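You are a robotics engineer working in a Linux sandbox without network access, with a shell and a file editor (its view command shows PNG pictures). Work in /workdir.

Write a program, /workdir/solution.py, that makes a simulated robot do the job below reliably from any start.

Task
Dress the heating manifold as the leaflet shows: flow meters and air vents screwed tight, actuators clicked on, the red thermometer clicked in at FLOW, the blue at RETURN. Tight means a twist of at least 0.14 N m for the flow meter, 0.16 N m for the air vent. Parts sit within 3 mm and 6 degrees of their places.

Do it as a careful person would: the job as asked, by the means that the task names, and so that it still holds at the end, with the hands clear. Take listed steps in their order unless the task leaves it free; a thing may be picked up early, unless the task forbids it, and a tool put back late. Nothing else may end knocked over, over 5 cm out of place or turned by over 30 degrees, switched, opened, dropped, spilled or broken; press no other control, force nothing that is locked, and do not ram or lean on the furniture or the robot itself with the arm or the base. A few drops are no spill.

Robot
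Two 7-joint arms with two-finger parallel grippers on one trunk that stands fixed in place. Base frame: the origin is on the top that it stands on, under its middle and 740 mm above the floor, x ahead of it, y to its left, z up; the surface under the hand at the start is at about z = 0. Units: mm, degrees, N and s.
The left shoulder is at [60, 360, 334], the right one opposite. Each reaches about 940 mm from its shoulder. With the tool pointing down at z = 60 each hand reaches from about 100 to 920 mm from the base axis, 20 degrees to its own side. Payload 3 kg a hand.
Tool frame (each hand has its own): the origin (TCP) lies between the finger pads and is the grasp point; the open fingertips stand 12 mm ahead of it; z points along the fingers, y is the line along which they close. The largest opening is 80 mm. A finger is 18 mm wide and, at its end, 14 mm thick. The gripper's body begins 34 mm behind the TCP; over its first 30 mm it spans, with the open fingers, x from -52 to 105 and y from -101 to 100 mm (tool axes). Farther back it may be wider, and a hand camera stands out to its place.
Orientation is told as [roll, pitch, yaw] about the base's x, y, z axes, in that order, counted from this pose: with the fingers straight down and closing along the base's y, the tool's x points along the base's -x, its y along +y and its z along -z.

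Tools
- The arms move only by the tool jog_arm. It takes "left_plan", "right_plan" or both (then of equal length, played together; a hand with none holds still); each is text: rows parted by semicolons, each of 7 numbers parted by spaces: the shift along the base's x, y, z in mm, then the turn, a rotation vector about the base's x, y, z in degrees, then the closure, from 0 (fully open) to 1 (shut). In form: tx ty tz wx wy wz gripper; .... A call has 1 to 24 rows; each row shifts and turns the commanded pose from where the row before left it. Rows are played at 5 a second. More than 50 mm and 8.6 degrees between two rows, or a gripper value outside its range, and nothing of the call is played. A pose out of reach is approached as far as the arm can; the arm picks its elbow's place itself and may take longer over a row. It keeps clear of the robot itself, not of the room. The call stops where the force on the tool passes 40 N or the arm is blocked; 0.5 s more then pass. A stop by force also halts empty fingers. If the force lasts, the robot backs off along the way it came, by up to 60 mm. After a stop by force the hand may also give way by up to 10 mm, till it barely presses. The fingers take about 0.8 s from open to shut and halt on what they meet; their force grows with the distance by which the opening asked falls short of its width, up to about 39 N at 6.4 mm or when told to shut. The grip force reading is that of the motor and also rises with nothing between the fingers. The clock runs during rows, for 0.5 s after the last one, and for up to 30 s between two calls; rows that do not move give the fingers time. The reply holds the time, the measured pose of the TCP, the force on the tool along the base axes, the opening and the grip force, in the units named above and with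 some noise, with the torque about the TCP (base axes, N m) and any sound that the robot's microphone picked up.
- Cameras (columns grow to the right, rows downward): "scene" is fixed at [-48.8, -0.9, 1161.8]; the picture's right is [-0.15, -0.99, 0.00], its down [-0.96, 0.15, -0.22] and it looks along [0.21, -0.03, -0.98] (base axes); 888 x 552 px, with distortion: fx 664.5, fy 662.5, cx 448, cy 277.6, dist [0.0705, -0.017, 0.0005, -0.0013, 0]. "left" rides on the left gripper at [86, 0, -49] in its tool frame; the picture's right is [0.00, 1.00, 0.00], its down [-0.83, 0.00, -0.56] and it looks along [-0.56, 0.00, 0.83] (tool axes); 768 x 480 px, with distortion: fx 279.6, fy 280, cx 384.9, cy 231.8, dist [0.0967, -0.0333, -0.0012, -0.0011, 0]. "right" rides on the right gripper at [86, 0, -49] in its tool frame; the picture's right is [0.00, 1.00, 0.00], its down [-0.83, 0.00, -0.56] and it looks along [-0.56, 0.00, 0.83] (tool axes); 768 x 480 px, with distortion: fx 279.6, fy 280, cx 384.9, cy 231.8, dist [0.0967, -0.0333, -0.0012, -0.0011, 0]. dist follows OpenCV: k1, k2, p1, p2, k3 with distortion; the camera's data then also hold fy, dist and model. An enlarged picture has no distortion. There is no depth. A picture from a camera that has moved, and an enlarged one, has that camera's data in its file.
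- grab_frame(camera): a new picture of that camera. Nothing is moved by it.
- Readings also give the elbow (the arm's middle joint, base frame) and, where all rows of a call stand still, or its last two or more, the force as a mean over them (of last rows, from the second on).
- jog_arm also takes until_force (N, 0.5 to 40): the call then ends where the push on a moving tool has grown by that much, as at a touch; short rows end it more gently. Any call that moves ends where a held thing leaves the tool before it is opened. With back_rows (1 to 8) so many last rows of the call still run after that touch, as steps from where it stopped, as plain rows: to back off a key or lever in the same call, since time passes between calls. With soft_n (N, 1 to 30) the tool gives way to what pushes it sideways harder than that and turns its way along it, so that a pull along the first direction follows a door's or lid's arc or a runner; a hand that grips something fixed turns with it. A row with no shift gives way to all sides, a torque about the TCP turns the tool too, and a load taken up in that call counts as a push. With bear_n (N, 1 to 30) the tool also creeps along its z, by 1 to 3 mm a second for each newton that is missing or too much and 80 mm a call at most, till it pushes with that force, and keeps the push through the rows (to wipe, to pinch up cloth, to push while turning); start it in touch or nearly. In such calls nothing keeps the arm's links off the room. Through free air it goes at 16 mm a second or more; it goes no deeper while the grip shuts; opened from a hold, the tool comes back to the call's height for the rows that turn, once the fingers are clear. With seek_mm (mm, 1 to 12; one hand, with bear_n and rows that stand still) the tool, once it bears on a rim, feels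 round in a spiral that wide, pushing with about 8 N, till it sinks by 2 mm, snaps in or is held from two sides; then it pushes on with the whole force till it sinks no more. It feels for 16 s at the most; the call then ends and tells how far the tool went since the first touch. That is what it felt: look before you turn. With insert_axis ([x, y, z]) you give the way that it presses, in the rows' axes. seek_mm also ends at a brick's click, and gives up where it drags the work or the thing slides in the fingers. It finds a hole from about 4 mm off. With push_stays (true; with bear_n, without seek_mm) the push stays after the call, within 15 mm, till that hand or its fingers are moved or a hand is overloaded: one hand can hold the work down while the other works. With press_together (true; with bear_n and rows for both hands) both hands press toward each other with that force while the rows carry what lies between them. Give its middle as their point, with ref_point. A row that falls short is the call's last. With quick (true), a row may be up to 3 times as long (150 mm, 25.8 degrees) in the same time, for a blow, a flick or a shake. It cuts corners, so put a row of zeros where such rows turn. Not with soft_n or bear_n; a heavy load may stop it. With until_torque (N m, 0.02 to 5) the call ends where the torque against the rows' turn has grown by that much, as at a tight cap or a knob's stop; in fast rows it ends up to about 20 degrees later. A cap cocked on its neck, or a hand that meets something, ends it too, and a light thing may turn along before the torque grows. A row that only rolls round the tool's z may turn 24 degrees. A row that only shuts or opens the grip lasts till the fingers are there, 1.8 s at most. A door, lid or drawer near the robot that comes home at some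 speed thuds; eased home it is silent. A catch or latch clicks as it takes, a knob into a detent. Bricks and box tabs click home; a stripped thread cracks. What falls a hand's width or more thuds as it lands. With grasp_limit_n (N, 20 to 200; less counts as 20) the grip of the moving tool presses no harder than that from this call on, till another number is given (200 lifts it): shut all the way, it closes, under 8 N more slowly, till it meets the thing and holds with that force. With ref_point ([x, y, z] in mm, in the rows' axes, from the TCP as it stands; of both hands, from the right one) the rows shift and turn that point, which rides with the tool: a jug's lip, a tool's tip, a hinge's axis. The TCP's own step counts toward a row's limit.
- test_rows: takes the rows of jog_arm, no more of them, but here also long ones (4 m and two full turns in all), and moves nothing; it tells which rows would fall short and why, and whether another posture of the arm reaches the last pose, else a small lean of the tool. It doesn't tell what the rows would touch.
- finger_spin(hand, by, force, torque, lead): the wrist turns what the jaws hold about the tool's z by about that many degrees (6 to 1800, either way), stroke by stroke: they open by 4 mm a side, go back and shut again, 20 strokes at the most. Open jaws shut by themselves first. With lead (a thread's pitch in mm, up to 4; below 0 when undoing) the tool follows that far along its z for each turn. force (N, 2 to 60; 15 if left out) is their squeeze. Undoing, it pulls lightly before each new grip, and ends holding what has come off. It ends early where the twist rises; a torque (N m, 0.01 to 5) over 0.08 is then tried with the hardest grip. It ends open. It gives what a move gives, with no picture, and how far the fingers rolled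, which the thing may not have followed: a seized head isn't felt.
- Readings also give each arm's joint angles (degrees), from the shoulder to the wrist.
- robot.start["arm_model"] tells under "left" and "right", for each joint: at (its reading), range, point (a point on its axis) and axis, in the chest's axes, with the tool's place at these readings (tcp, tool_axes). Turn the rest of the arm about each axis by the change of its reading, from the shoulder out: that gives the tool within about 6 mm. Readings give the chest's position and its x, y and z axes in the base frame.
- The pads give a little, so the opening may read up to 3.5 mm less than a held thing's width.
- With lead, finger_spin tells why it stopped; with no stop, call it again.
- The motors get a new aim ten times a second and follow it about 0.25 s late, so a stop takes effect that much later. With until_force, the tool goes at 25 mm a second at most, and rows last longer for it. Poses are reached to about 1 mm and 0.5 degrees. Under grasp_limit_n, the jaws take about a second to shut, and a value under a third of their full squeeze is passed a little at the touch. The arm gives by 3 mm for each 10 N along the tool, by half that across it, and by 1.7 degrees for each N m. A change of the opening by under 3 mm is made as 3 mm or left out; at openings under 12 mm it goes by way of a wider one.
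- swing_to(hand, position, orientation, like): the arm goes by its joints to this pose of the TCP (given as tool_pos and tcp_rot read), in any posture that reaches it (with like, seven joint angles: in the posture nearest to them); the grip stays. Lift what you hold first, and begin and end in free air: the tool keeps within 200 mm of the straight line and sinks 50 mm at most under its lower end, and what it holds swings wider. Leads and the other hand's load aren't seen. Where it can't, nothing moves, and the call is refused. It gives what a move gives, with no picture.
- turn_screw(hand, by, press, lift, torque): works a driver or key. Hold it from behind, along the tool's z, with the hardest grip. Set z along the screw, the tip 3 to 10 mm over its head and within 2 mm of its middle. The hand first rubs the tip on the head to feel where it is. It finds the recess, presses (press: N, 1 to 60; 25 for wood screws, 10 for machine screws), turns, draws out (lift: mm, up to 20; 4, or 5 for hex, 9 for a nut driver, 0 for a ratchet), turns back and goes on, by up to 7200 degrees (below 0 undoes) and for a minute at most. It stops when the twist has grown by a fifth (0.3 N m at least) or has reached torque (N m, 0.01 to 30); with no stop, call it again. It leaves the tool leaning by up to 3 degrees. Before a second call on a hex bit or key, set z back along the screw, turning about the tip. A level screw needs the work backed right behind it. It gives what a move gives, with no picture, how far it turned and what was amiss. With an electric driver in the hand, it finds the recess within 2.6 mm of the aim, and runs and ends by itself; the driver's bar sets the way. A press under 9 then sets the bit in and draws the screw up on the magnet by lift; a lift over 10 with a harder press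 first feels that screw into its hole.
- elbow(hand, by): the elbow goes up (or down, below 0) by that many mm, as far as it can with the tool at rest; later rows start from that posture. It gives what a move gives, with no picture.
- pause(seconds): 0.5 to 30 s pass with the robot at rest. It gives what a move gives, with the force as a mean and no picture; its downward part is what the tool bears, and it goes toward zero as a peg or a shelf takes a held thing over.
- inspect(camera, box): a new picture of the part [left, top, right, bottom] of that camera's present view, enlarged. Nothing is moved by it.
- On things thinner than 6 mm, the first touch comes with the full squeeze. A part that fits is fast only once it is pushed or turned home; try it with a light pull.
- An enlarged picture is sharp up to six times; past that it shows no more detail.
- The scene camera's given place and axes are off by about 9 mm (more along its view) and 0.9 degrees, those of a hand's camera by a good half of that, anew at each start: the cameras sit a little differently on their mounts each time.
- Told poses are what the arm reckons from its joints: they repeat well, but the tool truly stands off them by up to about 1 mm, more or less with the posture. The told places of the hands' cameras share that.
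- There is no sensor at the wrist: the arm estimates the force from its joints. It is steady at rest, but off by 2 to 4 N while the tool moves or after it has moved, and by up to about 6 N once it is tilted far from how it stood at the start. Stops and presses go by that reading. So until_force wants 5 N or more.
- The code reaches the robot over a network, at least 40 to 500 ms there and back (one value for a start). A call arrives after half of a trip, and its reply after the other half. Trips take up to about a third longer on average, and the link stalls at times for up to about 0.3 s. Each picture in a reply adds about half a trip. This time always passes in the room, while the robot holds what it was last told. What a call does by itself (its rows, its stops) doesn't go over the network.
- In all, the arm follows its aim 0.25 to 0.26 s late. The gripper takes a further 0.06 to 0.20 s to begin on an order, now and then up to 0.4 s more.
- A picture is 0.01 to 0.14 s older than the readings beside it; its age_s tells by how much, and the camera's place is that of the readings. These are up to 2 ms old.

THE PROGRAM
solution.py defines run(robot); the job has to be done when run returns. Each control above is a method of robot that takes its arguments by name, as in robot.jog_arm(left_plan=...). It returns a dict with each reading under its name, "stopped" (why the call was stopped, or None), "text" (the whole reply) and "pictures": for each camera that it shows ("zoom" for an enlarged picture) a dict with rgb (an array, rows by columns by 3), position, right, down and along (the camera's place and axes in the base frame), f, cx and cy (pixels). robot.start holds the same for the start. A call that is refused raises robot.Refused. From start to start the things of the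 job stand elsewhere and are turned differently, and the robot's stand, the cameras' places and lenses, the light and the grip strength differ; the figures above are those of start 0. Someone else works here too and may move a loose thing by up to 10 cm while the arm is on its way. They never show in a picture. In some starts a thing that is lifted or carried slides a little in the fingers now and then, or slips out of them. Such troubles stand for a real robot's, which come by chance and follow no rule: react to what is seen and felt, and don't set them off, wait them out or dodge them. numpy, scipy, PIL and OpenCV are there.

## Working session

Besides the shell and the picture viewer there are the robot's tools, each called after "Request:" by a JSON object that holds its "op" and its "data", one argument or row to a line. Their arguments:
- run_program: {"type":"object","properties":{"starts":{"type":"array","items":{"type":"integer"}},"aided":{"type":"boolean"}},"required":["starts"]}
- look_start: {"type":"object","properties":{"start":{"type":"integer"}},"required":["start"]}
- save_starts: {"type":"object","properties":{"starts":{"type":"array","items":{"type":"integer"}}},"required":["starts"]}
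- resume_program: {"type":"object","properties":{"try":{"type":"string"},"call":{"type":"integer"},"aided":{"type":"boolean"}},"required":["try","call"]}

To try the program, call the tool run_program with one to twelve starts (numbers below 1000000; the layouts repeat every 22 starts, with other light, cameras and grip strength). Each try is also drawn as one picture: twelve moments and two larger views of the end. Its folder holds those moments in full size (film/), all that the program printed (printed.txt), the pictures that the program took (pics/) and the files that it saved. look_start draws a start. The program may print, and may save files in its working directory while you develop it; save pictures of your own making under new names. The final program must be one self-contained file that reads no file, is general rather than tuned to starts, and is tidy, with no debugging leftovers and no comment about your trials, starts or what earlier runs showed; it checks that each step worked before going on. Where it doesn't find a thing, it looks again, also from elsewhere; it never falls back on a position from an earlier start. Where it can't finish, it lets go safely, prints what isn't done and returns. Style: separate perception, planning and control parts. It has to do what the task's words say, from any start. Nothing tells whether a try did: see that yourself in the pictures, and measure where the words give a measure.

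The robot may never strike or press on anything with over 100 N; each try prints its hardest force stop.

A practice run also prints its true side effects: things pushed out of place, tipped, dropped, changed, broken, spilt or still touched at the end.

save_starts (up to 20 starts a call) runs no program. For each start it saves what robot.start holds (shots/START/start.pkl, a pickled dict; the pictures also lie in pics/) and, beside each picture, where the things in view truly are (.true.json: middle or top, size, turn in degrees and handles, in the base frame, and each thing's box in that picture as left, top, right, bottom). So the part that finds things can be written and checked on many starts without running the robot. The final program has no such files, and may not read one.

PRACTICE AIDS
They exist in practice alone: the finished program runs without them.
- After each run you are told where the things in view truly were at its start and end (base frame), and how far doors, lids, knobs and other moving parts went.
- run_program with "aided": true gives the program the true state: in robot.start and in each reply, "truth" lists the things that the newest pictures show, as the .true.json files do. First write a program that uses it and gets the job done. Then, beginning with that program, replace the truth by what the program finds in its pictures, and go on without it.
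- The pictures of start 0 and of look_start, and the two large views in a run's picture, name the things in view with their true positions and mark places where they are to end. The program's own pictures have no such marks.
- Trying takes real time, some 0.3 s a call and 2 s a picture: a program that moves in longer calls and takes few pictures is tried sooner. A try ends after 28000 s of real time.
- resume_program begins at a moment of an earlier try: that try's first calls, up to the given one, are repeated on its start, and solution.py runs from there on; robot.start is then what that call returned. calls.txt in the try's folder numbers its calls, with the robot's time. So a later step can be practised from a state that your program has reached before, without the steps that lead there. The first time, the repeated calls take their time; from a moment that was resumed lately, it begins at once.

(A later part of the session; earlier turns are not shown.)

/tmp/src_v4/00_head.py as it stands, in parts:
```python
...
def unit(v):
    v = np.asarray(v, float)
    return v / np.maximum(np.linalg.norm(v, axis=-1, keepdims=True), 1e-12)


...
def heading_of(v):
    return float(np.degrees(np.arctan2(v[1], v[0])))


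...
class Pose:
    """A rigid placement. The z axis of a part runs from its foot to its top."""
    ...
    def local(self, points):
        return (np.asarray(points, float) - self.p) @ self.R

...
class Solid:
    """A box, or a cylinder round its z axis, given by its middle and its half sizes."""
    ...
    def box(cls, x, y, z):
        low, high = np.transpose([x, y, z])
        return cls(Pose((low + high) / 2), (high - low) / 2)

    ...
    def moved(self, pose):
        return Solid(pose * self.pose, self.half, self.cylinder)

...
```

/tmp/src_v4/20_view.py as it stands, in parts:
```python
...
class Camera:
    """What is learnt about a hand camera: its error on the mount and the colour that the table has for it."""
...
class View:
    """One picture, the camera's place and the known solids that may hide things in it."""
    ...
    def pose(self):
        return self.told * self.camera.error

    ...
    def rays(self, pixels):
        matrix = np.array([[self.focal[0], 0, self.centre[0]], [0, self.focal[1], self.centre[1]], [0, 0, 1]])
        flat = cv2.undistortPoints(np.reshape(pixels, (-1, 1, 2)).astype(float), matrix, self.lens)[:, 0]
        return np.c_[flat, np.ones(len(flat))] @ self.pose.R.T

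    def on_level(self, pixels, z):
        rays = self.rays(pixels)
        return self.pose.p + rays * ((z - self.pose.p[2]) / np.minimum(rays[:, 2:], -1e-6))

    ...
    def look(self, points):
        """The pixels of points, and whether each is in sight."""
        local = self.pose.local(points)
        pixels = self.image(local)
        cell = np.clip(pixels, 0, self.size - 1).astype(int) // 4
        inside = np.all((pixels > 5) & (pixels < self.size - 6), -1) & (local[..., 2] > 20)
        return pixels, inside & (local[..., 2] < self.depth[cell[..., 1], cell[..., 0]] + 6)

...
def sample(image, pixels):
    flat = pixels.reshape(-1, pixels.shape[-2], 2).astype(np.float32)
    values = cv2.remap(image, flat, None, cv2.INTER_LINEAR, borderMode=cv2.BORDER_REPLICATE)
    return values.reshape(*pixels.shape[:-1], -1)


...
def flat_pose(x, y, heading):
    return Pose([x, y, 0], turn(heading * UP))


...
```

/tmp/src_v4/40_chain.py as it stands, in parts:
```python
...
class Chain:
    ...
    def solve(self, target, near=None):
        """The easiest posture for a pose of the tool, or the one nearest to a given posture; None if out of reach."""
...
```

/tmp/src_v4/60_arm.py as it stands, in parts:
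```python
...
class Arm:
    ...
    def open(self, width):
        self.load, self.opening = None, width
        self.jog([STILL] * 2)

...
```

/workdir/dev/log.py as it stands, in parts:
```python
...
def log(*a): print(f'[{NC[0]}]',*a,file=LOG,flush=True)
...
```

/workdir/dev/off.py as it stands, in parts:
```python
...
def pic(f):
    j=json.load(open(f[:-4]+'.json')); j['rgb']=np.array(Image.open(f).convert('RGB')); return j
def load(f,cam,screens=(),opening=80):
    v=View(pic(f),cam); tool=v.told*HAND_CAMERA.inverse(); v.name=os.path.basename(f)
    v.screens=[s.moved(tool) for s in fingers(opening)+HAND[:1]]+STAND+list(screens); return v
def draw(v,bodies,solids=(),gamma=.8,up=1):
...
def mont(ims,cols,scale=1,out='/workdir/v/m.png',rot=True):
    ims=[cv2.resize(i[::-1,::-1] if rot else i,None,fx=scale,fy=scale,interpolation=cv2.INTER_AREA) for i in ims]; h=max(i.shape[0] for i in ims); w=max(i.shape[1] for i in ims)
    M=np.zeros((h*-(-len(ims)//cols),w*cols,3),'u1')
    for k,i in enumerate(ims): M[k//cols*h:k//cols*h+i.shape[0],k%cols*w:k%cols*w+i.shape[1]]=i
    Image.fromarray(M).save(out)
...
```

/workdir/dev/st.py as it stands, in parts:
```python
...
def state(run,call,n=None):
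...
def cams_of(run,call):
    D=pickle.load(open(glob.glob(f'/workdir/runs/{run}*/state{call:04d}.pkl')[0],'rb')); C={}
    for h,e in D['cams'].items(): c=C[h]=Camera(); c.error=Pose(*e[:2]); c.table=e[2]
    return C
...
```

View /workdir/v/m.png

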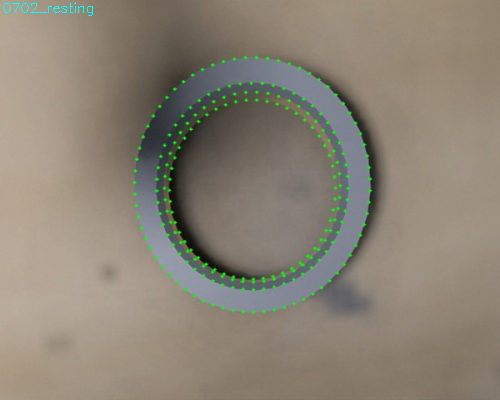

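```bash
cd /workdir; cat > /tmp/a.py <<'E'
exec(open('/workdir/dev/st.py').read())
d='/workdir/runs/044_start59'
fs=sorted((f for f in glob.glob(d+'/pics/*.png') if '/000_' not in f),key=lambda f:int(os.path.basename(f).split('_')[0]))
T=np.array([605,-224,22.]); out=[]
for f in fs[-75:]:
    if 'zoom' in f: continue
    v=View(pic(f),Camera()); px,seen=v.look(T[None])
    if seen[0]: out.append((v.pose.p[1],f,v,px[0]))
out.sort(key=lambda e:e[0]); ims=[]
for y,f,v,u in out[:12]:
    im=v.rgb.astype('u1').copy(); A=np.array([[2,0,190-2*u[0]],[0,2,190-2*u[1]]]); im=cv2.warpAffine(im,A,(380,380),flags=cv2.INTER_CUBIC); ims.append(im); print(os.path.basename(f),v.pose.p,u)
mont(ims,4)
w,A=state('044_start59',1156); print(w.manifold.pose.p,w.leaflet.p,w.leaflet.R)
E
export OMP_NUM_THREADS=1 OPENBLAS_NUM_THREADS=1; python3 /tmp/a.py
```

```text
1394_right.png [ 447.6 -514.5  313.6] [457.83 394.41]
1342_right.png [ 417.6 -443.4  313.1] [575.26 309.42]
1291_right.png [ 447.2 -371.1  314.2] [610.42 143.8 ]
1404_right.png [ 436.4 -252.2  322.4] [296.49 296.15]
1401_right.png [ 222.1 -205.6  329.1] [121.46 454.46]
1351_right.png [ 415.9 -202.9  322.7] [368.42 335.94]
1300_right.png [ 436.  -154.9  323. ] [445.12 320.48]
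1278_left.png [ 256.6 -106.2  295.5] [ 74.15 266.84]
1307_right.png [ 258.  -105.5  294.6] [ 70.71 265.65]
1407_right.png [ 257.9 -104.9  295. ] [ 71.35 265.61]
1328_left.png [226.7 -34.8 295.5] [246.98 401.08]
1354_right.png [227.5 -33.4 294.3] [246.97 401.08]
[284.23  35.59   0.  ] [511.35  -9.16   0.  ] [[ 0.87 -0.02  0.5 ]
 [ 0.02  1.    0.01]
 [-0.5   0.    0.87]]
```

View /workdir/v/m.png

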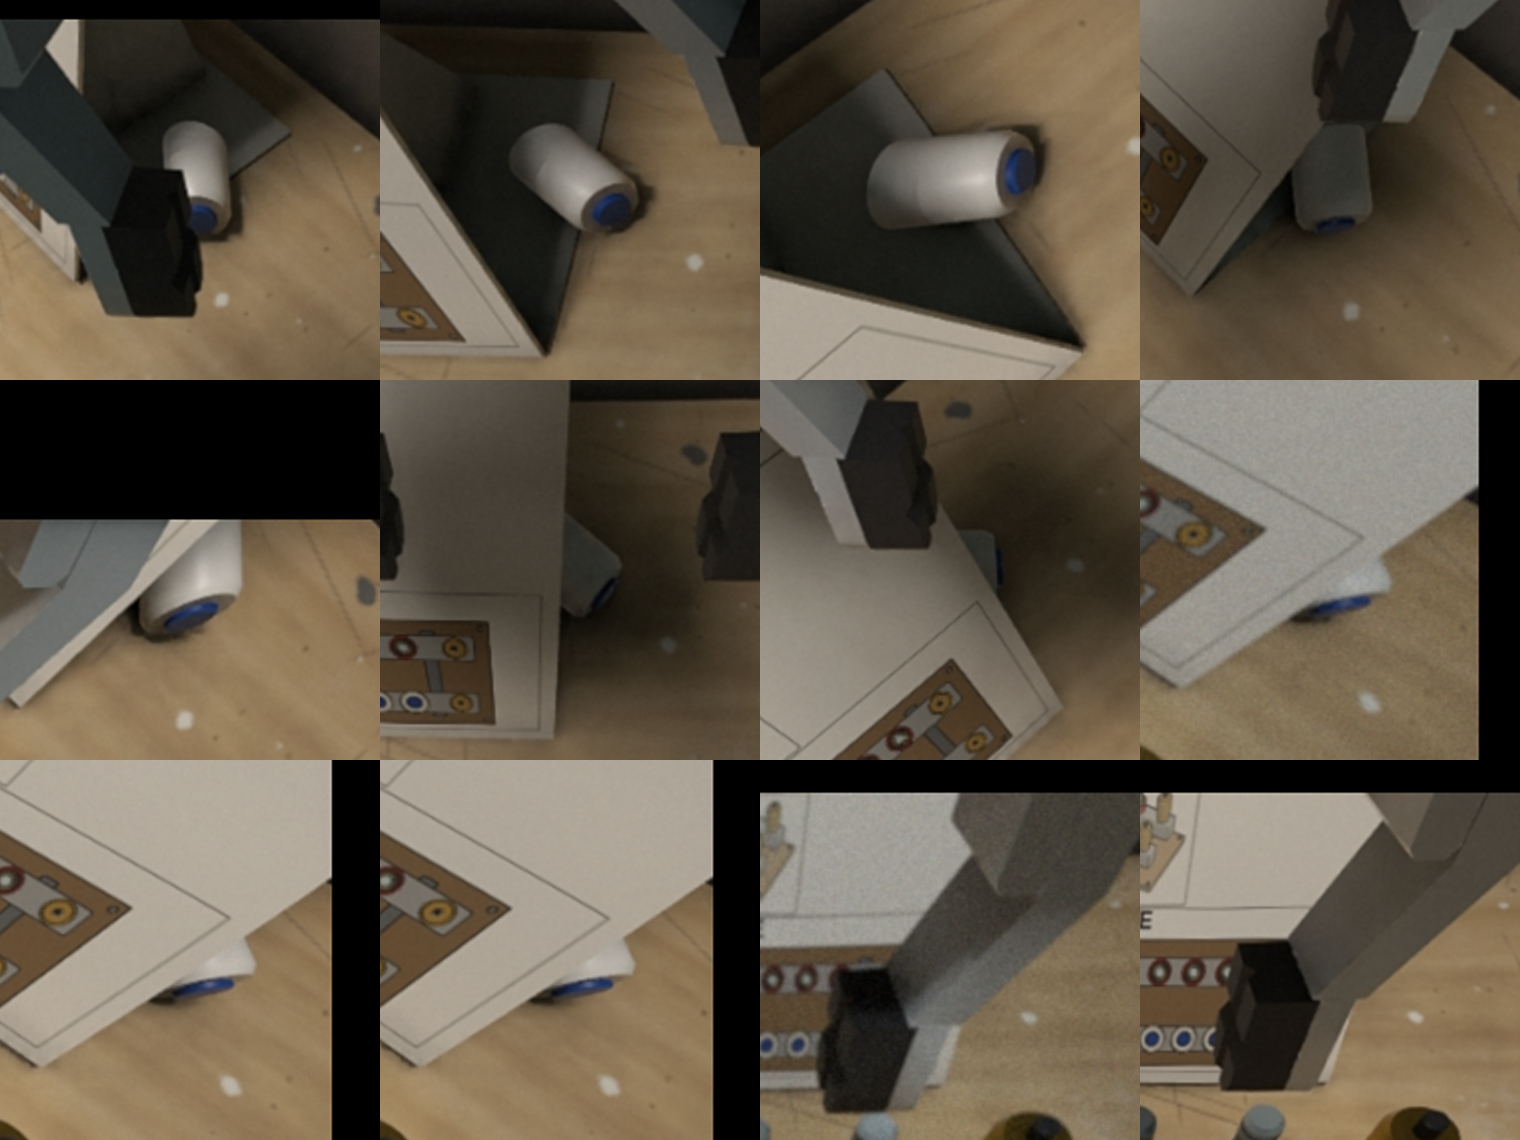

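```bash
cd /workdir; cat > /tmp/a.py <<'E'
exec(open('/workdir/dev/st.py').read())
d='/workdir/runs/044_start59/pics/'
w,A=state('044_start59',1156); C=cams_of('044_start59',1156)
L=w.leaflet; F=flat_pose(*L.p[:2],heading_of(L.R[:,0]))
S=[Solid.box((0,3),(-215,215),(0,308)).moved(L),Solid.box((0,165),(-215,215),(0,2)).moved(F)]
ims=[]
for n in ('1394_right','1342_right','1291_right'):
    v=View(pic(d+n+'.png'),C['right']); v.screens=[]
    ims.append(draw(v,[],S,gamma=.55,up=2))
mont(ims[:2],1,scale=.75)
E
export OMP_NUM_THREADS=1 OPENBLAS_NUM_THREADS=1; python3 /tmp/a.py; cat src/20_view.py
```

```text
# ======================================================================================
# Perception
# ======================================================================================


class Camera:
    """What is learnt about a hand camera: its error on the mount and the colour that the table has for it."""

    def __init__(self):
        self.error = Pose(np.zeros(3))
        self.table = None


class View:
    """One picture, the camera's place and the known solids that may hide things in it."""

    def __init__(self, picture, camera, screens=()):
        self.rgb, self.camera, self.screens = picture["rgb"], camera, list(screens)
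        axes = np.transpose([picture["right"], picture["down"], picture["along"]])
        self.told = Pose(picture["position"], Rotation.from_matrix(axes).as_matrix())
        self.focal = np.array([picture["f"], picture.get("fy", picture["f"])])
        self.centre = np.array([picture["cx"], picture["cy"]])
        self.lens = np.array(picture.get("dist", np.zeros(5)), float)
        self.size = np.array(self.rgb.shape[1::-1])
        self.smoothed = {}

    @property
    def pose(self):
        return self.told * self.camera.error

    def image(self, local):
        """Pixels of points that are given in the camera's frame."""
        depth = np.maximum(local[..., 2], 1.0)
        x, y = local[..., 0] / depth, local[..., 1] / depth
        k1, k2, p1, p2, k3 = self.lens
        r2 = np.minimum(x * x + y * y, 2.6)
        gain = 1 + r2 * (k1 + r2 * (k2 + r2 * k3))
        bent = [x * gain + 2 * p1 * x * y + p2 * (r2 + 2 * x * x), y * gain + 2 * p2 * x * y + p1 * (r2 + 2 * y * y)]
        return np.stack(bent, -1) * self.focal + self.centre

    def rays(self, pixels):
        matrix = np.array([[self.focal[0], 0, self.centre[0]], [0, self.focal[1], self.centre[1]], [0, 0, 1]])
        flat = cv2.undistortPoints(np.reshape(pixels, (-1, 1, 2)).astype(float), matrix, self.lens)[:, 0]
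        return np.c_[flat, np.ones(len(flat))] @ self.pose.R.T

    def on_level(self, pixels, z):
        rays = self.rays(pixels)
        return self.pose.p + rays * ((z - self.pose.p[2]) / np.minimum(rays[:, 2:], -1e-6))

    def scale(self, point):
        """Pixels to the millimetre at a point."""
        return self.focal[0] / max(self.pose.local(point)[2], 1.0)

    def behind(self, solids):
        """The same picture, with more things that may hide parts of it."""
        view = copy.copy(self)
        view.screens = self.screens + list(solids)
        vars(view).pop("depth", None)
        return view

    @cached_property
    def depth(self):
        """How far the sight is free, at every fourth pixel."""
        columns, rows = (np.arange(2, size, 4) for size in self.size)
        rays, free = self.rays(grid(rows, columns)[:, ::-1]), np.full(len(rows) * len(columns), 1e4)
        for solid in self.screens:
            free = np.minimum(free, solid.first_hit(self.pose.p, rays))
        return cv2.erode(free.reshape(len(rows), -1).astype(np.float32), np.ones((3, 3)))

    def look(self, points):
        """The pixels of points, and whether each is in sight."""
        local = self.pose.local(points)
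        pixels = self.image(local)
        cell = np.clip(pixels, 0, self.size - 1).astype(int) // 4
        inside = np.all((pixels > 5) & (pixels < self.size - 6), -1) & (local[..., 2] > 20)
        return pixels, inside & (local[..., 2] < self.depth[cell[..., 1], cell[..., 0]] + 6)

    def tones(self, blur):
        """Logarithms of brightness, of red over green and of green over blue."""
        blur = round(max(blur, 0.6) * 2) / 2
        if blur not in self.smoothed:
            mix = np.array([[0.2, 0.4, 0.1], [1, -1, 0], [0, 1, -1]], np.float32)
            self.smoothed[blur] = cv2.GaussianBlur(np.log(self.rgb + np.float32(12)) @ mix.T, (0, 0), blur)
        return self.smoothed[blur]

    @cached_property
    def colours(self):
        """For each pixel, how much it looks like BRASS, RED, BLUE and PALE; the table is the reference."""
        red, yellow = np.moveaxis(self.tones(1)[..., 1:] - self.camera.table, -1, 0)
        is_red, is_blue = ramp(red - 0.3 * yellow, 0.2, 0.45), ramp(red + yellow, -0.7, -0.95)
        is_brass = ramp(yellow, 0.12, 0.35) * (1 - is_red)
        is_pale = ramp(red + yellow, -0.1, -0.25) * (1 - is_blue) * (1 - is_red)
        return np.dstack([is_brass, is_red, is_blue, is_pale]).astype(np.float32)


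def sample(image, pixels):
    flat = pixels.reshape(-1, pixels.shape[-2], 2).astype(np.float32)
    values = cv2.remap(image, flat, None, cv2.INTER_LINEAR, borderMode=cv2.BORDER_REPLICATE)
    return values.reshape(*pixels.shape[:-1], -1)


def learn_table(camera, views):
    """Most of the ground in front of the robot is bare table."""
    ground = grid(np.arange(150, 600, 10), np.arange(-550, 550, 10), [0])
    tones = []
    for view in views:
        pixels, seen = view.look(ground)
        tones.append(sample(view.tones(1), pixels)[seen, 1:])
    camera.table = np.median(np.vstack(tones), 0)


def across(view, points, tangents):
    """Unit vectors in the picture at right angles to an outline."""
    ahead, here = (view.image(view.pose.local(p)) for p in (points + 0.1 * tangents, points))
    return unit(ahead - here)[:, ::-1] * [1, -1]


def match_edges(view, shape, pose, reach):
    """Pairs points of a shape's outline with the nearest clear edges in the picture."""
    scale = view.scale(pose.at(shape.height / 2))
    points, tangents = shape.edges(pose, view.pose.p, max(1.0, 1.5 / scale))
    pixels, seen = view.look(points)
    if seen.sum() < 10:
        return None
    points, pixels, normals = points[seen], pixels[seen], across(view, points[seen], tangents[seen])
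    reach = max(reach * scale, 1.0)
    steps = np.arange(-np.ceil(2 * reach) - 2, np.ceil(2 * reach) + 3) / 2
    line = pixels[:, None] + normals[:, None] * steps[:, None]
    beside = normals[:, None, ::-1] * [1, -1] * max(0.4 * scale, 0.7)
    tones = view.tones(min(0.4 * scale, 1.5))
    profile = sum(sample(tones, line + side * beside) for side in (-1, 0, 1)) / 3
    slope = np.linalg.norm(profile[:, 2:] - profile[:, :-2], axis=2)
    before, here, after, steps = slope[:, :-2], slope[:, 1:-1], slope[:, 2:], steps[2:-2]
    merit = np.minimum(here, 0.3) * ((here > before) & (here >= after)) * np.exp(-(steps / reach) ** 2)
    best = np.arange(len(points)), merit.argmax(1)
    bend = np.minimum(before[best] - 2 * here[best] + after[best], -1e-9)
    found = pixels + normals * (steps[best[1]] + 0.25 * (before[best] - after[best]) / bend)[:, None]
    clear = merit[best] > 0.012
    return pose.local(points[clear]), normals[clear], found[clear], reach


def fit(arrange, spreads, reaches):
    """Finds the numbers with which outlines lie best on the edges in their pictures.

    arrange(numbers) lists (view, shape, pose); the numbers start at zero and are expected within spreads."""
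    spreads, numbers = np.array(spreads, float), np.zeros(len(spreads))
    for reach in reaches:
        matches = [match_edges(*sighting, reach) for sighting in arrange(numbers)]

        def misses(trial):
            rows = [np.zeros(0)]
            for (view, _, pose), match in zip(arrange(trial), matches):
                if match:
                    points, normals, found, pixels = match
                    rows.append(np.sum((view.image(view.pose.local(pose(points))) - found) * normals, 1) / pixels)
            return np.concatenate(rows) * 2.5

        miss = misses(numbers)
        slopes = np.column_stack([(misses(numbers + step) - miss) / 0.01 for step in np.diag(spreads) * 0.01])
        change = np.zeros(len(spreads))
        for _ in range(4):
            weighted = slopes.T / (1 + (miss + slopes @ change) ** 2) / 10
            change = -np.linalg.solve(weighted @ slopes + np.eye(len(change)), weighted @ miss + numbers / spreads)
        numbers = numbers + change * spreads
    return numbers


def flat_pose(x, y, heading):
    return Pose([x, y, 0], turn(heading * UP))


def find_manifold(views):
    """Slides the pattern of brass fittings and bare steel over the pictures."""
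    plain = Manifold(Pose(-Manifold.MIDDLE * [1, 1, 0]))
    brass = np.array([pose.at(shape.height / 2) for shape, pose in plain.fittings])
    steel = plain.pose(grid([plain.RETURN, plain.FLOW], [25, -25, -75, -125, -185], [plain.BAR]))
    xs, ys = np.arange(0, 720, 3.0), np.arange(-600, 600, 3.0)
    maps = []
    for colour, level in ((BRASS, brass[0, 2]), (PALE, plain.BAR)):
        looks = [(view, *view.look(grid(xs, ys, [level]).reshape(len(xs), -1, 3))) for view in views]
        total = sum(sample(view.colours, pixels)[..., colour] * seen for view, pixels, seen in looks)
        maps.append(cv2.GaussianBlur(total / (sum(seen for *_, seen in looks) + 0.1), (0, 0), 1.5).astype(np.float32))
    best = (0.0, None)
    for heading in span(60, 3):
        score = 1.0
        for image, points in zip(maps, (brass, steel)):
            shifts = np.round(flat_pose(0, 0, heading)(points)[:, :2] / 3).astype(int)
            score = score * sum(np.roll(image, -shift, (0, 1)) for shift in shifts) / len(shifts)
        i, j = np.unravel_index(score.argmax(), score.shape)
        if score[i, j] > best[0]:
            best = (score[i, j], flat_pose(xs[i], ys[j], heading) * plain.pose)
    return Manifold(best[1]) if best[0] > 0.3 else None


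def align_view(view, manifold):
    """The shift of the manifold, over the table and toward the camera, with which its fittings look most like brass."""
    toward = unit(view.pose.p - manifold.pose(Manifold.MIDDLE))
    shifts = grid(span(24, 1.5), span(24, 1.5), span(30, 6)) @ np.array([EX, EY, toward])
    score = np.zeros(len(shifts))
    for shape, pose in manifold.fittings:
        points, _, areas = shape.skin(pose, view.pose.p, 4.0)
        pixels = view.image(view.pose.local(points + shifts[:, None]))
        score += sample(view.colours, pixels)[..., BRASS] @ (areas * view.look(points)[1])
    return shifts[score.argmax()]


def outline_match(views, manifold):
    """How much of the fittings' outlines lies on edges of the pictures."""
    matches = [edge_match(view, shape, pose, IN_PLACE, 0.4)[0] for view in (view.behind([]) for view in views)
               for shape, pose in manifold.fittings if view.look(shape.middle(pose)[None])[1][0]]
    return sum(matches) / max(len(matches), 12)


def calibrate(camera, views, manifold):
    """Finds the error of one camera's mount together with the manifold's exact pose."""
    camera.error, feet = Pose(np.zeros(3)), np.array([pose.p for _, pose in manifold.fittings])
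    views = [view for view in (view.behind([]) for view in views) if view.look(feet + 10 * UP)[1].sum() >= 8]
    targets = [unit(view.pose.local(feet + align_view(view, manifold))) for view in views]
    spreads = np.array([10, 10, 3, 8, 8, 12, 0.7, 0.7, 0.7])

    def arrange(numbers):
        camera.error = Pose(numbers[3:6], turn(numbers[6:]))
        return Manifold(manifold.pose * flat_pose(*numbers[:3]))

    def misses(numbers):
        points = np.array([pose.p for _, pose in arrange(numbers).fittings])
        rows = [(unit(view.pose.local(points)) - target).ravel() * 100 for view, target in zip(views, targets)]
        return np.concatenate([*rows, numbers / spreads])

    def polish(rough):
        fresh = [view.behind([]) for view in views]

        def sightings(numbers):
            fittings = arrange(rough + numbers).fittings
            return [(view, shape, pose) for view in fresh for shape, pose in fittings]

        return rough + fit(sightings, spreads, (3, 2.5, 2, 1.5, 1, 0.7, 0.7))

    return arrange(polish(polish(least_squares(misses, np.zeros(len(spreads)), loss="soft_l1").x)))


def find_leaflet(views, manifold):
    """The leaflet stands behind the manifold, more or less to one side."""
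    usual = manifold.pose * Leaflet.USUAL
    ys = span(600, 2)
    strip = usual(grid([0], ys, [10, 25, 40, 55]).reshape(len(ys), -1, 3))
    looks = [(view, *view.look(strip)) for view in views]
    pale = sum(np.sum((sample(view.colours, pixels)[..., PALE] - 0.5) * seen, 1) for view, pixels, seen in looks)
    pale /= sum(seen.sum(1) for *_, seen in looks) + 0.1
    rough = usual * Pose(EY * ys[np.convolve(pale, np.ones(int(Leaflet.width / 2)), "same").argmax()])

    def place(numbers):
        return rough.turned(turn(numbers[2] * UP), rough.p).shifted([*numbers[:2], 0])

    return place(fit(lambda numbers: [(view, Leaflet, place(numbers)) for view in views], (10, 10, 3), (12, 8, 5, 3)))
```

View /workdir/v/m.png

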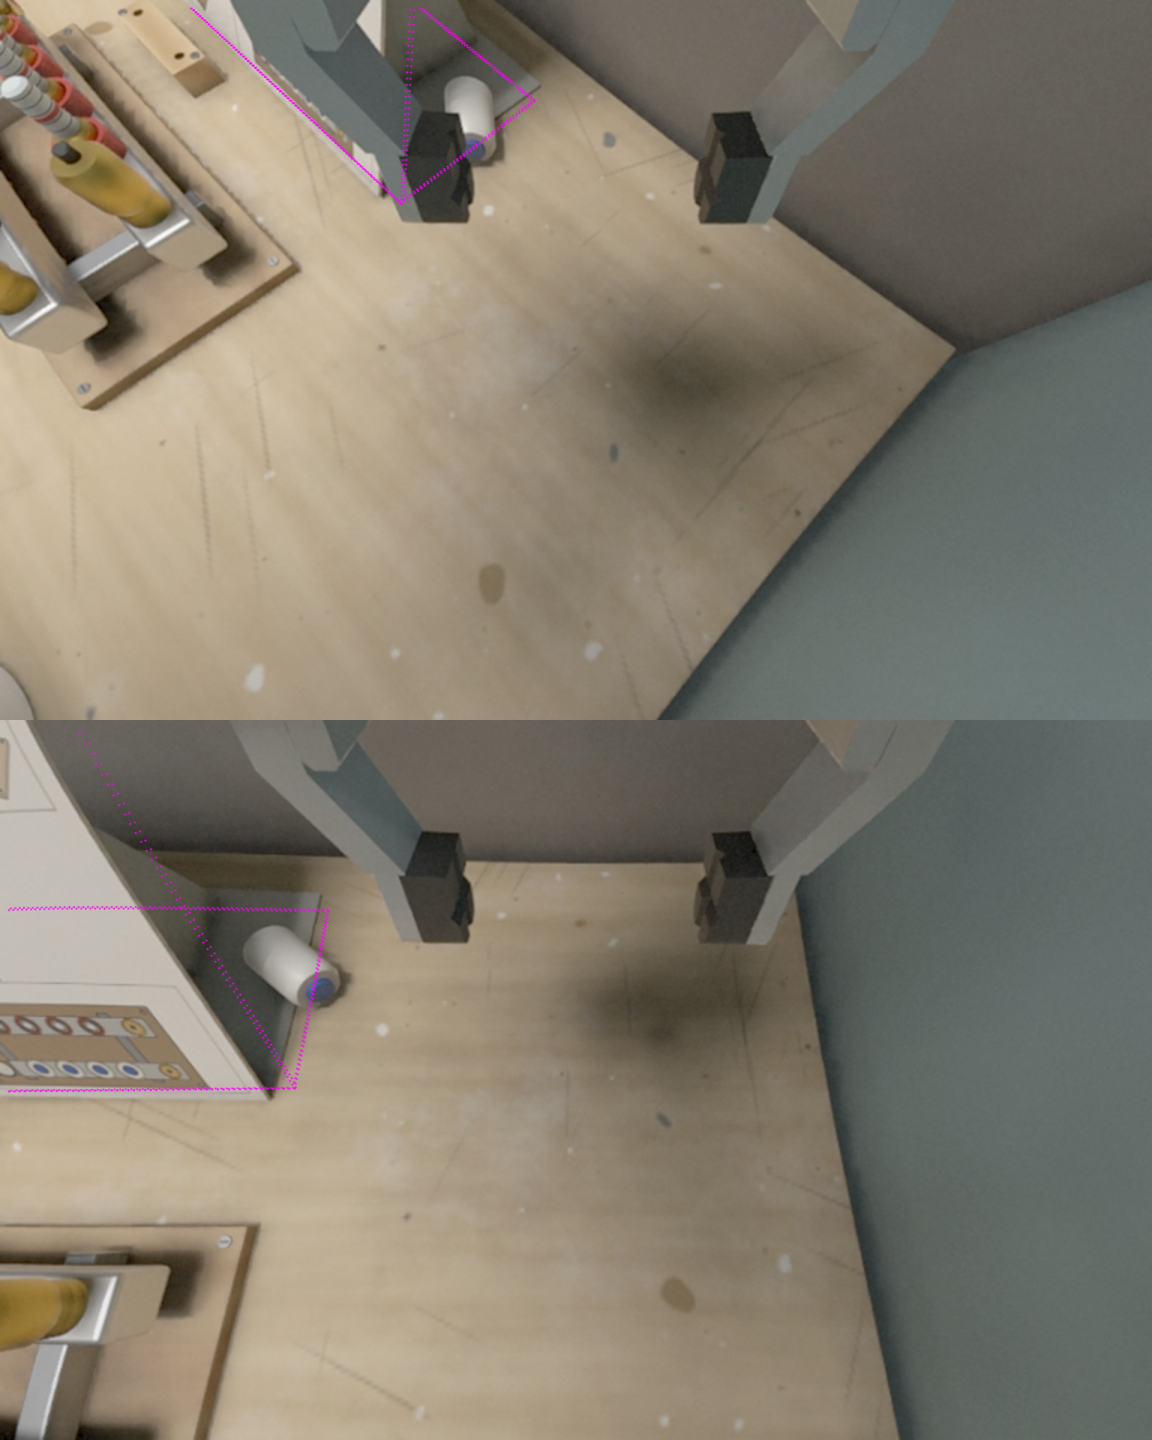

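```bash
cd /workdir; python3 - <<'E'
import json,glob
for n in (0,15,16,3):
    T=json.load(open(glob.glob(f'shots/{n}/**/*scene*.true.json',recursive=True)[0]))
    T=T if isinstance(T,list) else T.get('things',T)
    print(n,sorted({t['name'] for t in T}))
    for t in T:
        if not any(k in t['name'] for k in ('meter','ring','collar','vent','actuator')): print('   ',t)
E
cat > /tmp/a.py <<'E'
exec(open('/workdir/dev/st.py').read())
d='/workdir/runs/044_start59/pics/'
w,A=state('044_start59',1156); C=cams_of('044_start59',1156)
ims=[]
for n,c in (('1342_right',(575,300)),('1291_right',(590,150)),('1394_right',(500,420))):
    v=View(pic(d+n+'.png'),C['right']); im=(255*(v.rgb/255.)**.45).astype('u1')
    k=3; A=np.array([[k,0,380-k*c[0]],[0,k,380-k*c[1]]],float); ims.append(cv2.warpAffine(im,A,(760,760),flags=cv2.INTER_CUBIC))
mont(ims,2,rot=False)
E
export OMP_NUM_THREADS=1 OPENBLAS_NUM_THREADS=1; python3 /tmp/a.py
```

```text
0 ['adapter ring', 'flow meter', 'locking collar', 'valve actuator']
15 ['adapter ring', 'flow meter', 'locking collar', 'valve actuator']
16 ['adapter ring', 'air vent', 'flow meter', 'locking collar', 'red thermometer', 'valve actuator']
3 ['adapter ring', 'air vent', 'flow meter', 'locking collar', 'red thermometer', 'valve actuator']
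```

View /workdir/v/m.png

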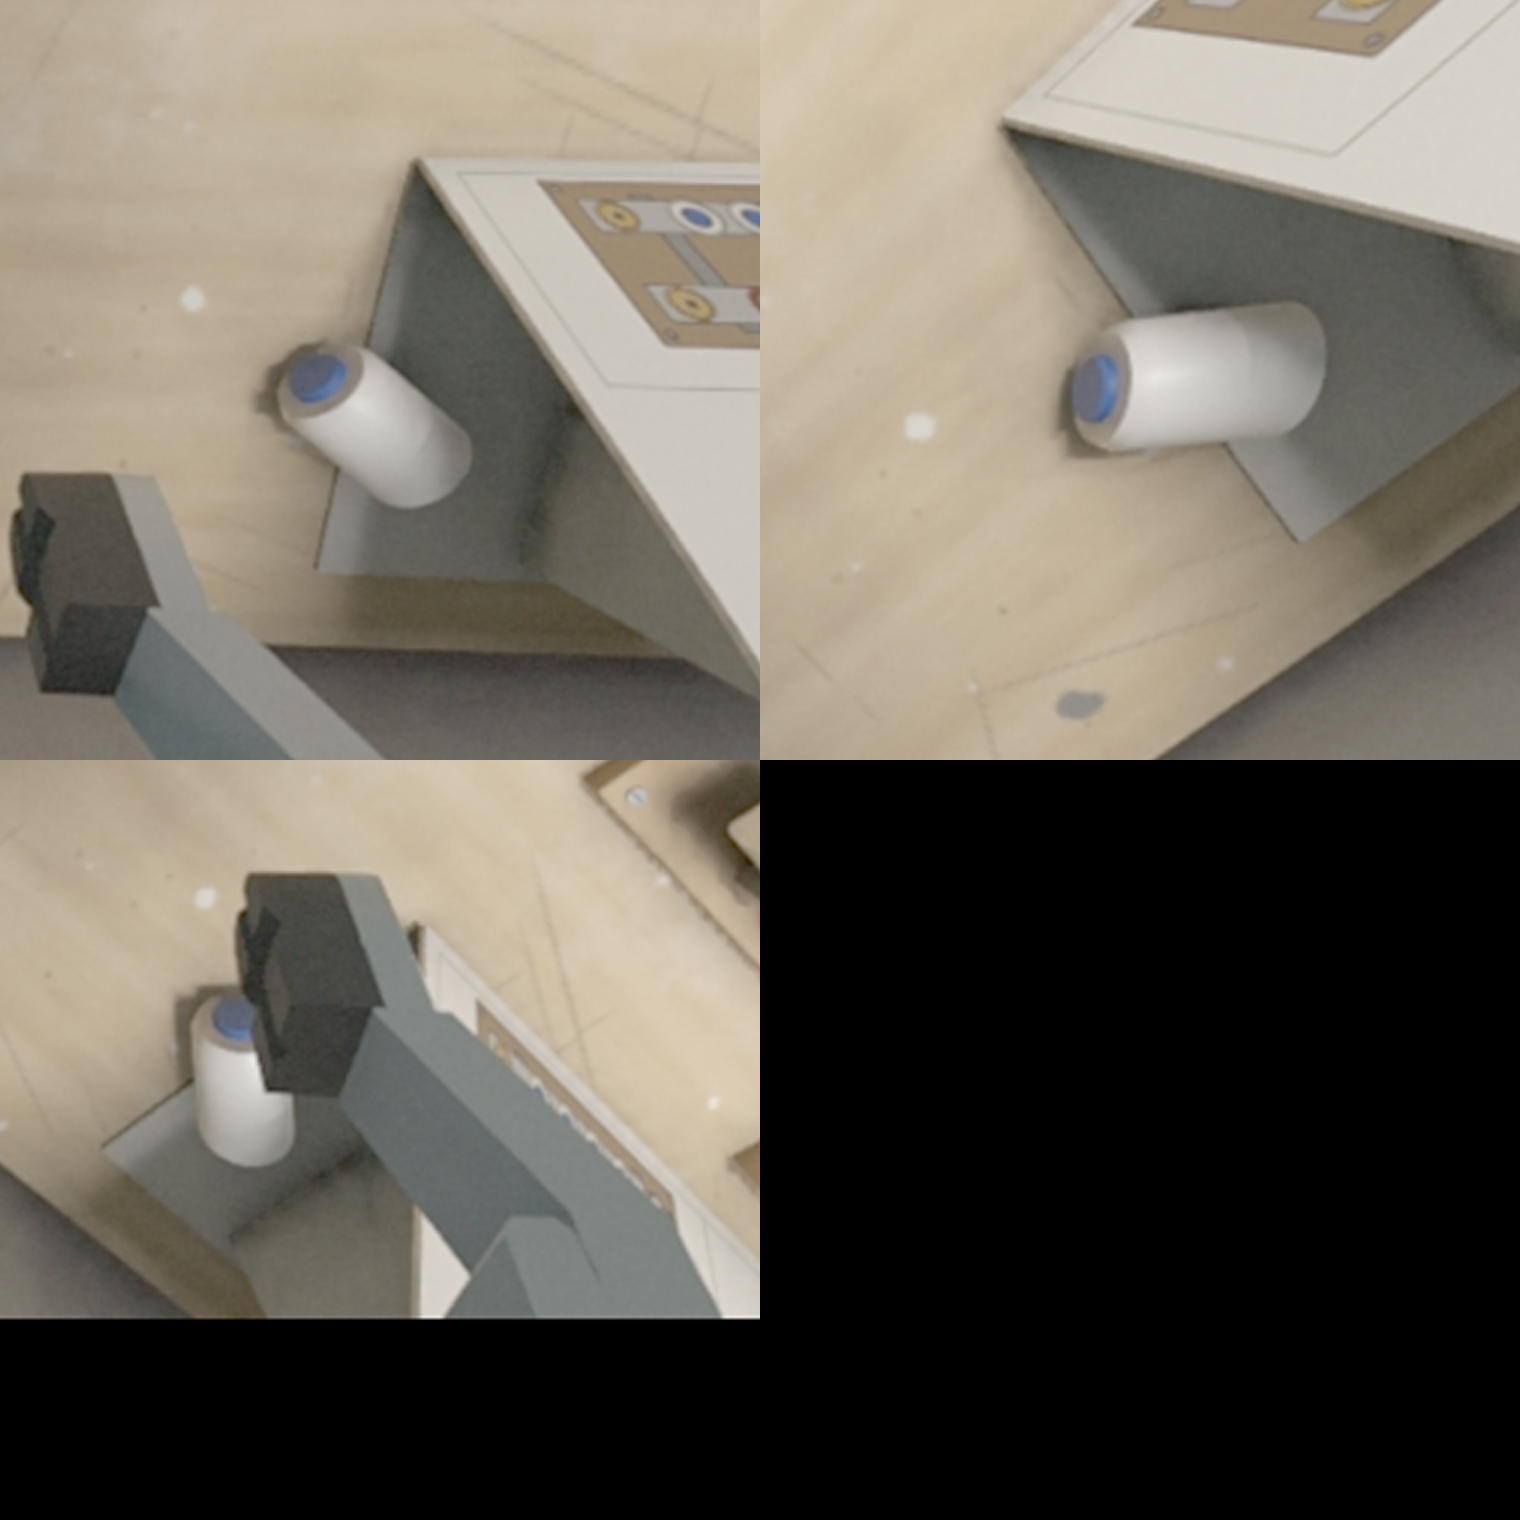

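```bash
cd /workdir; cat > /tmp/a.py <<'E'
exec(open('/workdir/dev/st.py').read())
d='/workdir/runs/044_start59/pics/'
w,A=state('044_start59',1156); C=cams_of('044_start59',1156)
V={n:(View(pic(d+n+'_right.png'),C['right']),np.array(c)) for n,c in (('1342',(575,300)),('1291',(590,150)),('1394',(500,420)))}
def tri(name,obs,z=None):
    M=np.zeros((3,3)); b=np.zeros(3)
    for n,u in obs.items():
        v,c=V[n]; px=(np.array(u)-380)/3+c; r=unit(v.rays(px)[0]); P=np.eye(3)-np.outer(r,r); M+=P; b+=P@v.pose.p
        if z is not None: print('   ',n,w.manifold.pose.local(v.on_level(px,z)[0]))
    if len(obs)>1: print(name,w.manifold.pose.local(np.linalg.solve(M,b)))
tri('foot',{'1342':(418,160),'1291':(243,122),'1394':(418,165)},2)
tri('rear',{'1342':(316,570),'1291':(543,540),'1394':(103,387)},2)
tri('rib',{'1342':(522,580),'1394':(230,480)},2)
tri('rib2',{'1342':(575,405)},2)
tri('rib3',{'1342':(555,583)},2)
tri('wall',{'1342':(400,648)},0)
print('leaflet',w.manifold.pose.local(w.leaflet.p),heading_of(w.leaflet.R[:,0])-heading_of(w.manifold.pose.R[:,0]))
for f in sorted(glob.glob('runs/04[14]*/world.pkl')):
    D=pickle.load(open(f,'rb')); m=Pose(*D['manifold']); l=Pose(*D['leaflet']); print(f,m.p,round(heading_of(m.R[:,0]),2),m.local(l.p),round(heading_of(l.R[:,0])-heading_of(m.R[:,0]),2))
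E
export OMP_NUM_THREADS=1 OPENBLAS_NUM_THREADS=1; python3 /tmp/a.py
```

```text
    1342 [ 221.61 -244.94    2.  ]
    1291 [ 222.01 -245.28    2.  ]
    1394 [ 223.27 -245.09    2.  ]
foot [ 222.44 -244.67    1.37]
    1342 [ 412.13 -248.79    2.  ]
    1291 [ 412.47 -247.46    2.  ]
    1394 [ 411.56 -248.38    2.  ]
rear [ 413.02 -247.34    0.83]
    1342 [ 413.8  -160.87    2.  ]
    1394 [ 405.97 -161.54    2.  ]
rib [ 393.33 -182.8    21.56]
    1342 [ 325.9 -161.1    2. ]
    1342 [ 414.87 -146.69    2.  ]
    1342 [ 455.29 -203.28    0.  ]
leaflet [227.09 -44.89   0.  ] 1.0135116246261895
runs/041_start44/world.pkl [284.34 -15.19   0.  ] 0.16 [241.62 -41.83   0.  ] 0.31
runs/041_start50/world.pkl [284.79 -65.96   0.  ] 0.04 [242.92 -54.49   0.  ] 1.31
runs/041_start52/world.pkl [284.49  34.9    0.  ] -0.04 [248.62 -90.85   0.  ] 0.41
runs/041_start53/world.pkl [285.73 -65.42   0.  ] 0.02 [236.74 -79.56   0.  ] 0.93
runs/041_start54/world.pkl [284.84 134.18   0.  ] 0.02 [237.64 -75.2    0.  ] 1.3
runs/044_start55/world.pkl [284.21 135.26   0.  ] 0.01 [235.56 -81.08   0.  ] 0.49
runs/044_start56/world.pkl [285.39 -64.76   0.  ] 0.12 [249.14 -40.84   0.  ] 0.38
runs/044_start58/world.pkl [283.87 -65.23   0.  ] 0.03 [ 244.49 -112.19    0.  ] 1.54
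runs/044_start59/world.pkl [284.23  35.59   0.  ] 0.04 [227.09 -44.89   0.  ] 1.01
runs/044_start60/world.pkl [284.69  35.27   0.  ] 0.0 [236.71 -89.99   0.  ] 3.16
```

```bash
cd /workdir; cat >> dev/st.py <<'E'
def survey_views(run):
    """the calibrated pictures of a logged run's survey"""
    w,A=state(run,0); d=glob.glob(f'/workdir/runs/{run}*')[0]; D=pickle.load(open(d+'/world.pkl','rb')); C={}
    for h,e in D['cams'].items(): c=C[h]=Camera(); c.error=Pose(*e[:2]); c.table=e[2]
    last=int(re.search(r'\[(\d+)\] RECOUNT',open(d+'/log.txt').read())[1])
    n=sum(1 for l in open(d+'/calls.txt') if l.split() and l.split()[-1] in('inspect','grab_frame') and int(l.split()[0])<=last)
    fs=sorted((f for f in glob.glob(d+'/pics/*.png') if '/000_' not in f),key=lambda f:int(os.path.basename(f).split('_')[0]))[:n]
    W=[load(f,C[f[:-4].split('_')[-1]],w.manifold.solids) for f in fs if f[:-4].split('_')[-1] in C]
    return w,W
E
cat > /tmp/a.py <<'E'
exec(open('/workdir/dev/st.py').read())
ims=[]
for run in sys.argv[1:]:
    w,W=survey_views(run); L=w.leaflet
    ys,zs=np.arange(260,-260,-1.),np.arange(340,-30,-1.); P=L(np.stack(np.broadcast_arrays(0,ys[None],zs[:,None]),-1))
    S=sorted(((v.look(P)[1].mean(),i) for i,v in enumerate(W)),reverse=True)
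    for _,i in S[:3]:
        v=W[i]; px,seen=v.look(P); im=sample(v.rgb,px).copy(); im[~seen]//=3
        for y in (215,-215): im[::4,int(260-y)]=(255,0,255)
        for z in (0,308): im[int(340-z),::4]=(255,0,255)
        ims.append(im)
mont(ims,3,rot=False)
E
export OMP_NUM_THREADS=1 OPENBLAS_NUM_THREADS=1; python3 /tmp/a.py 044_start59 044_start60 044_start58
```

```text
(no output)
```

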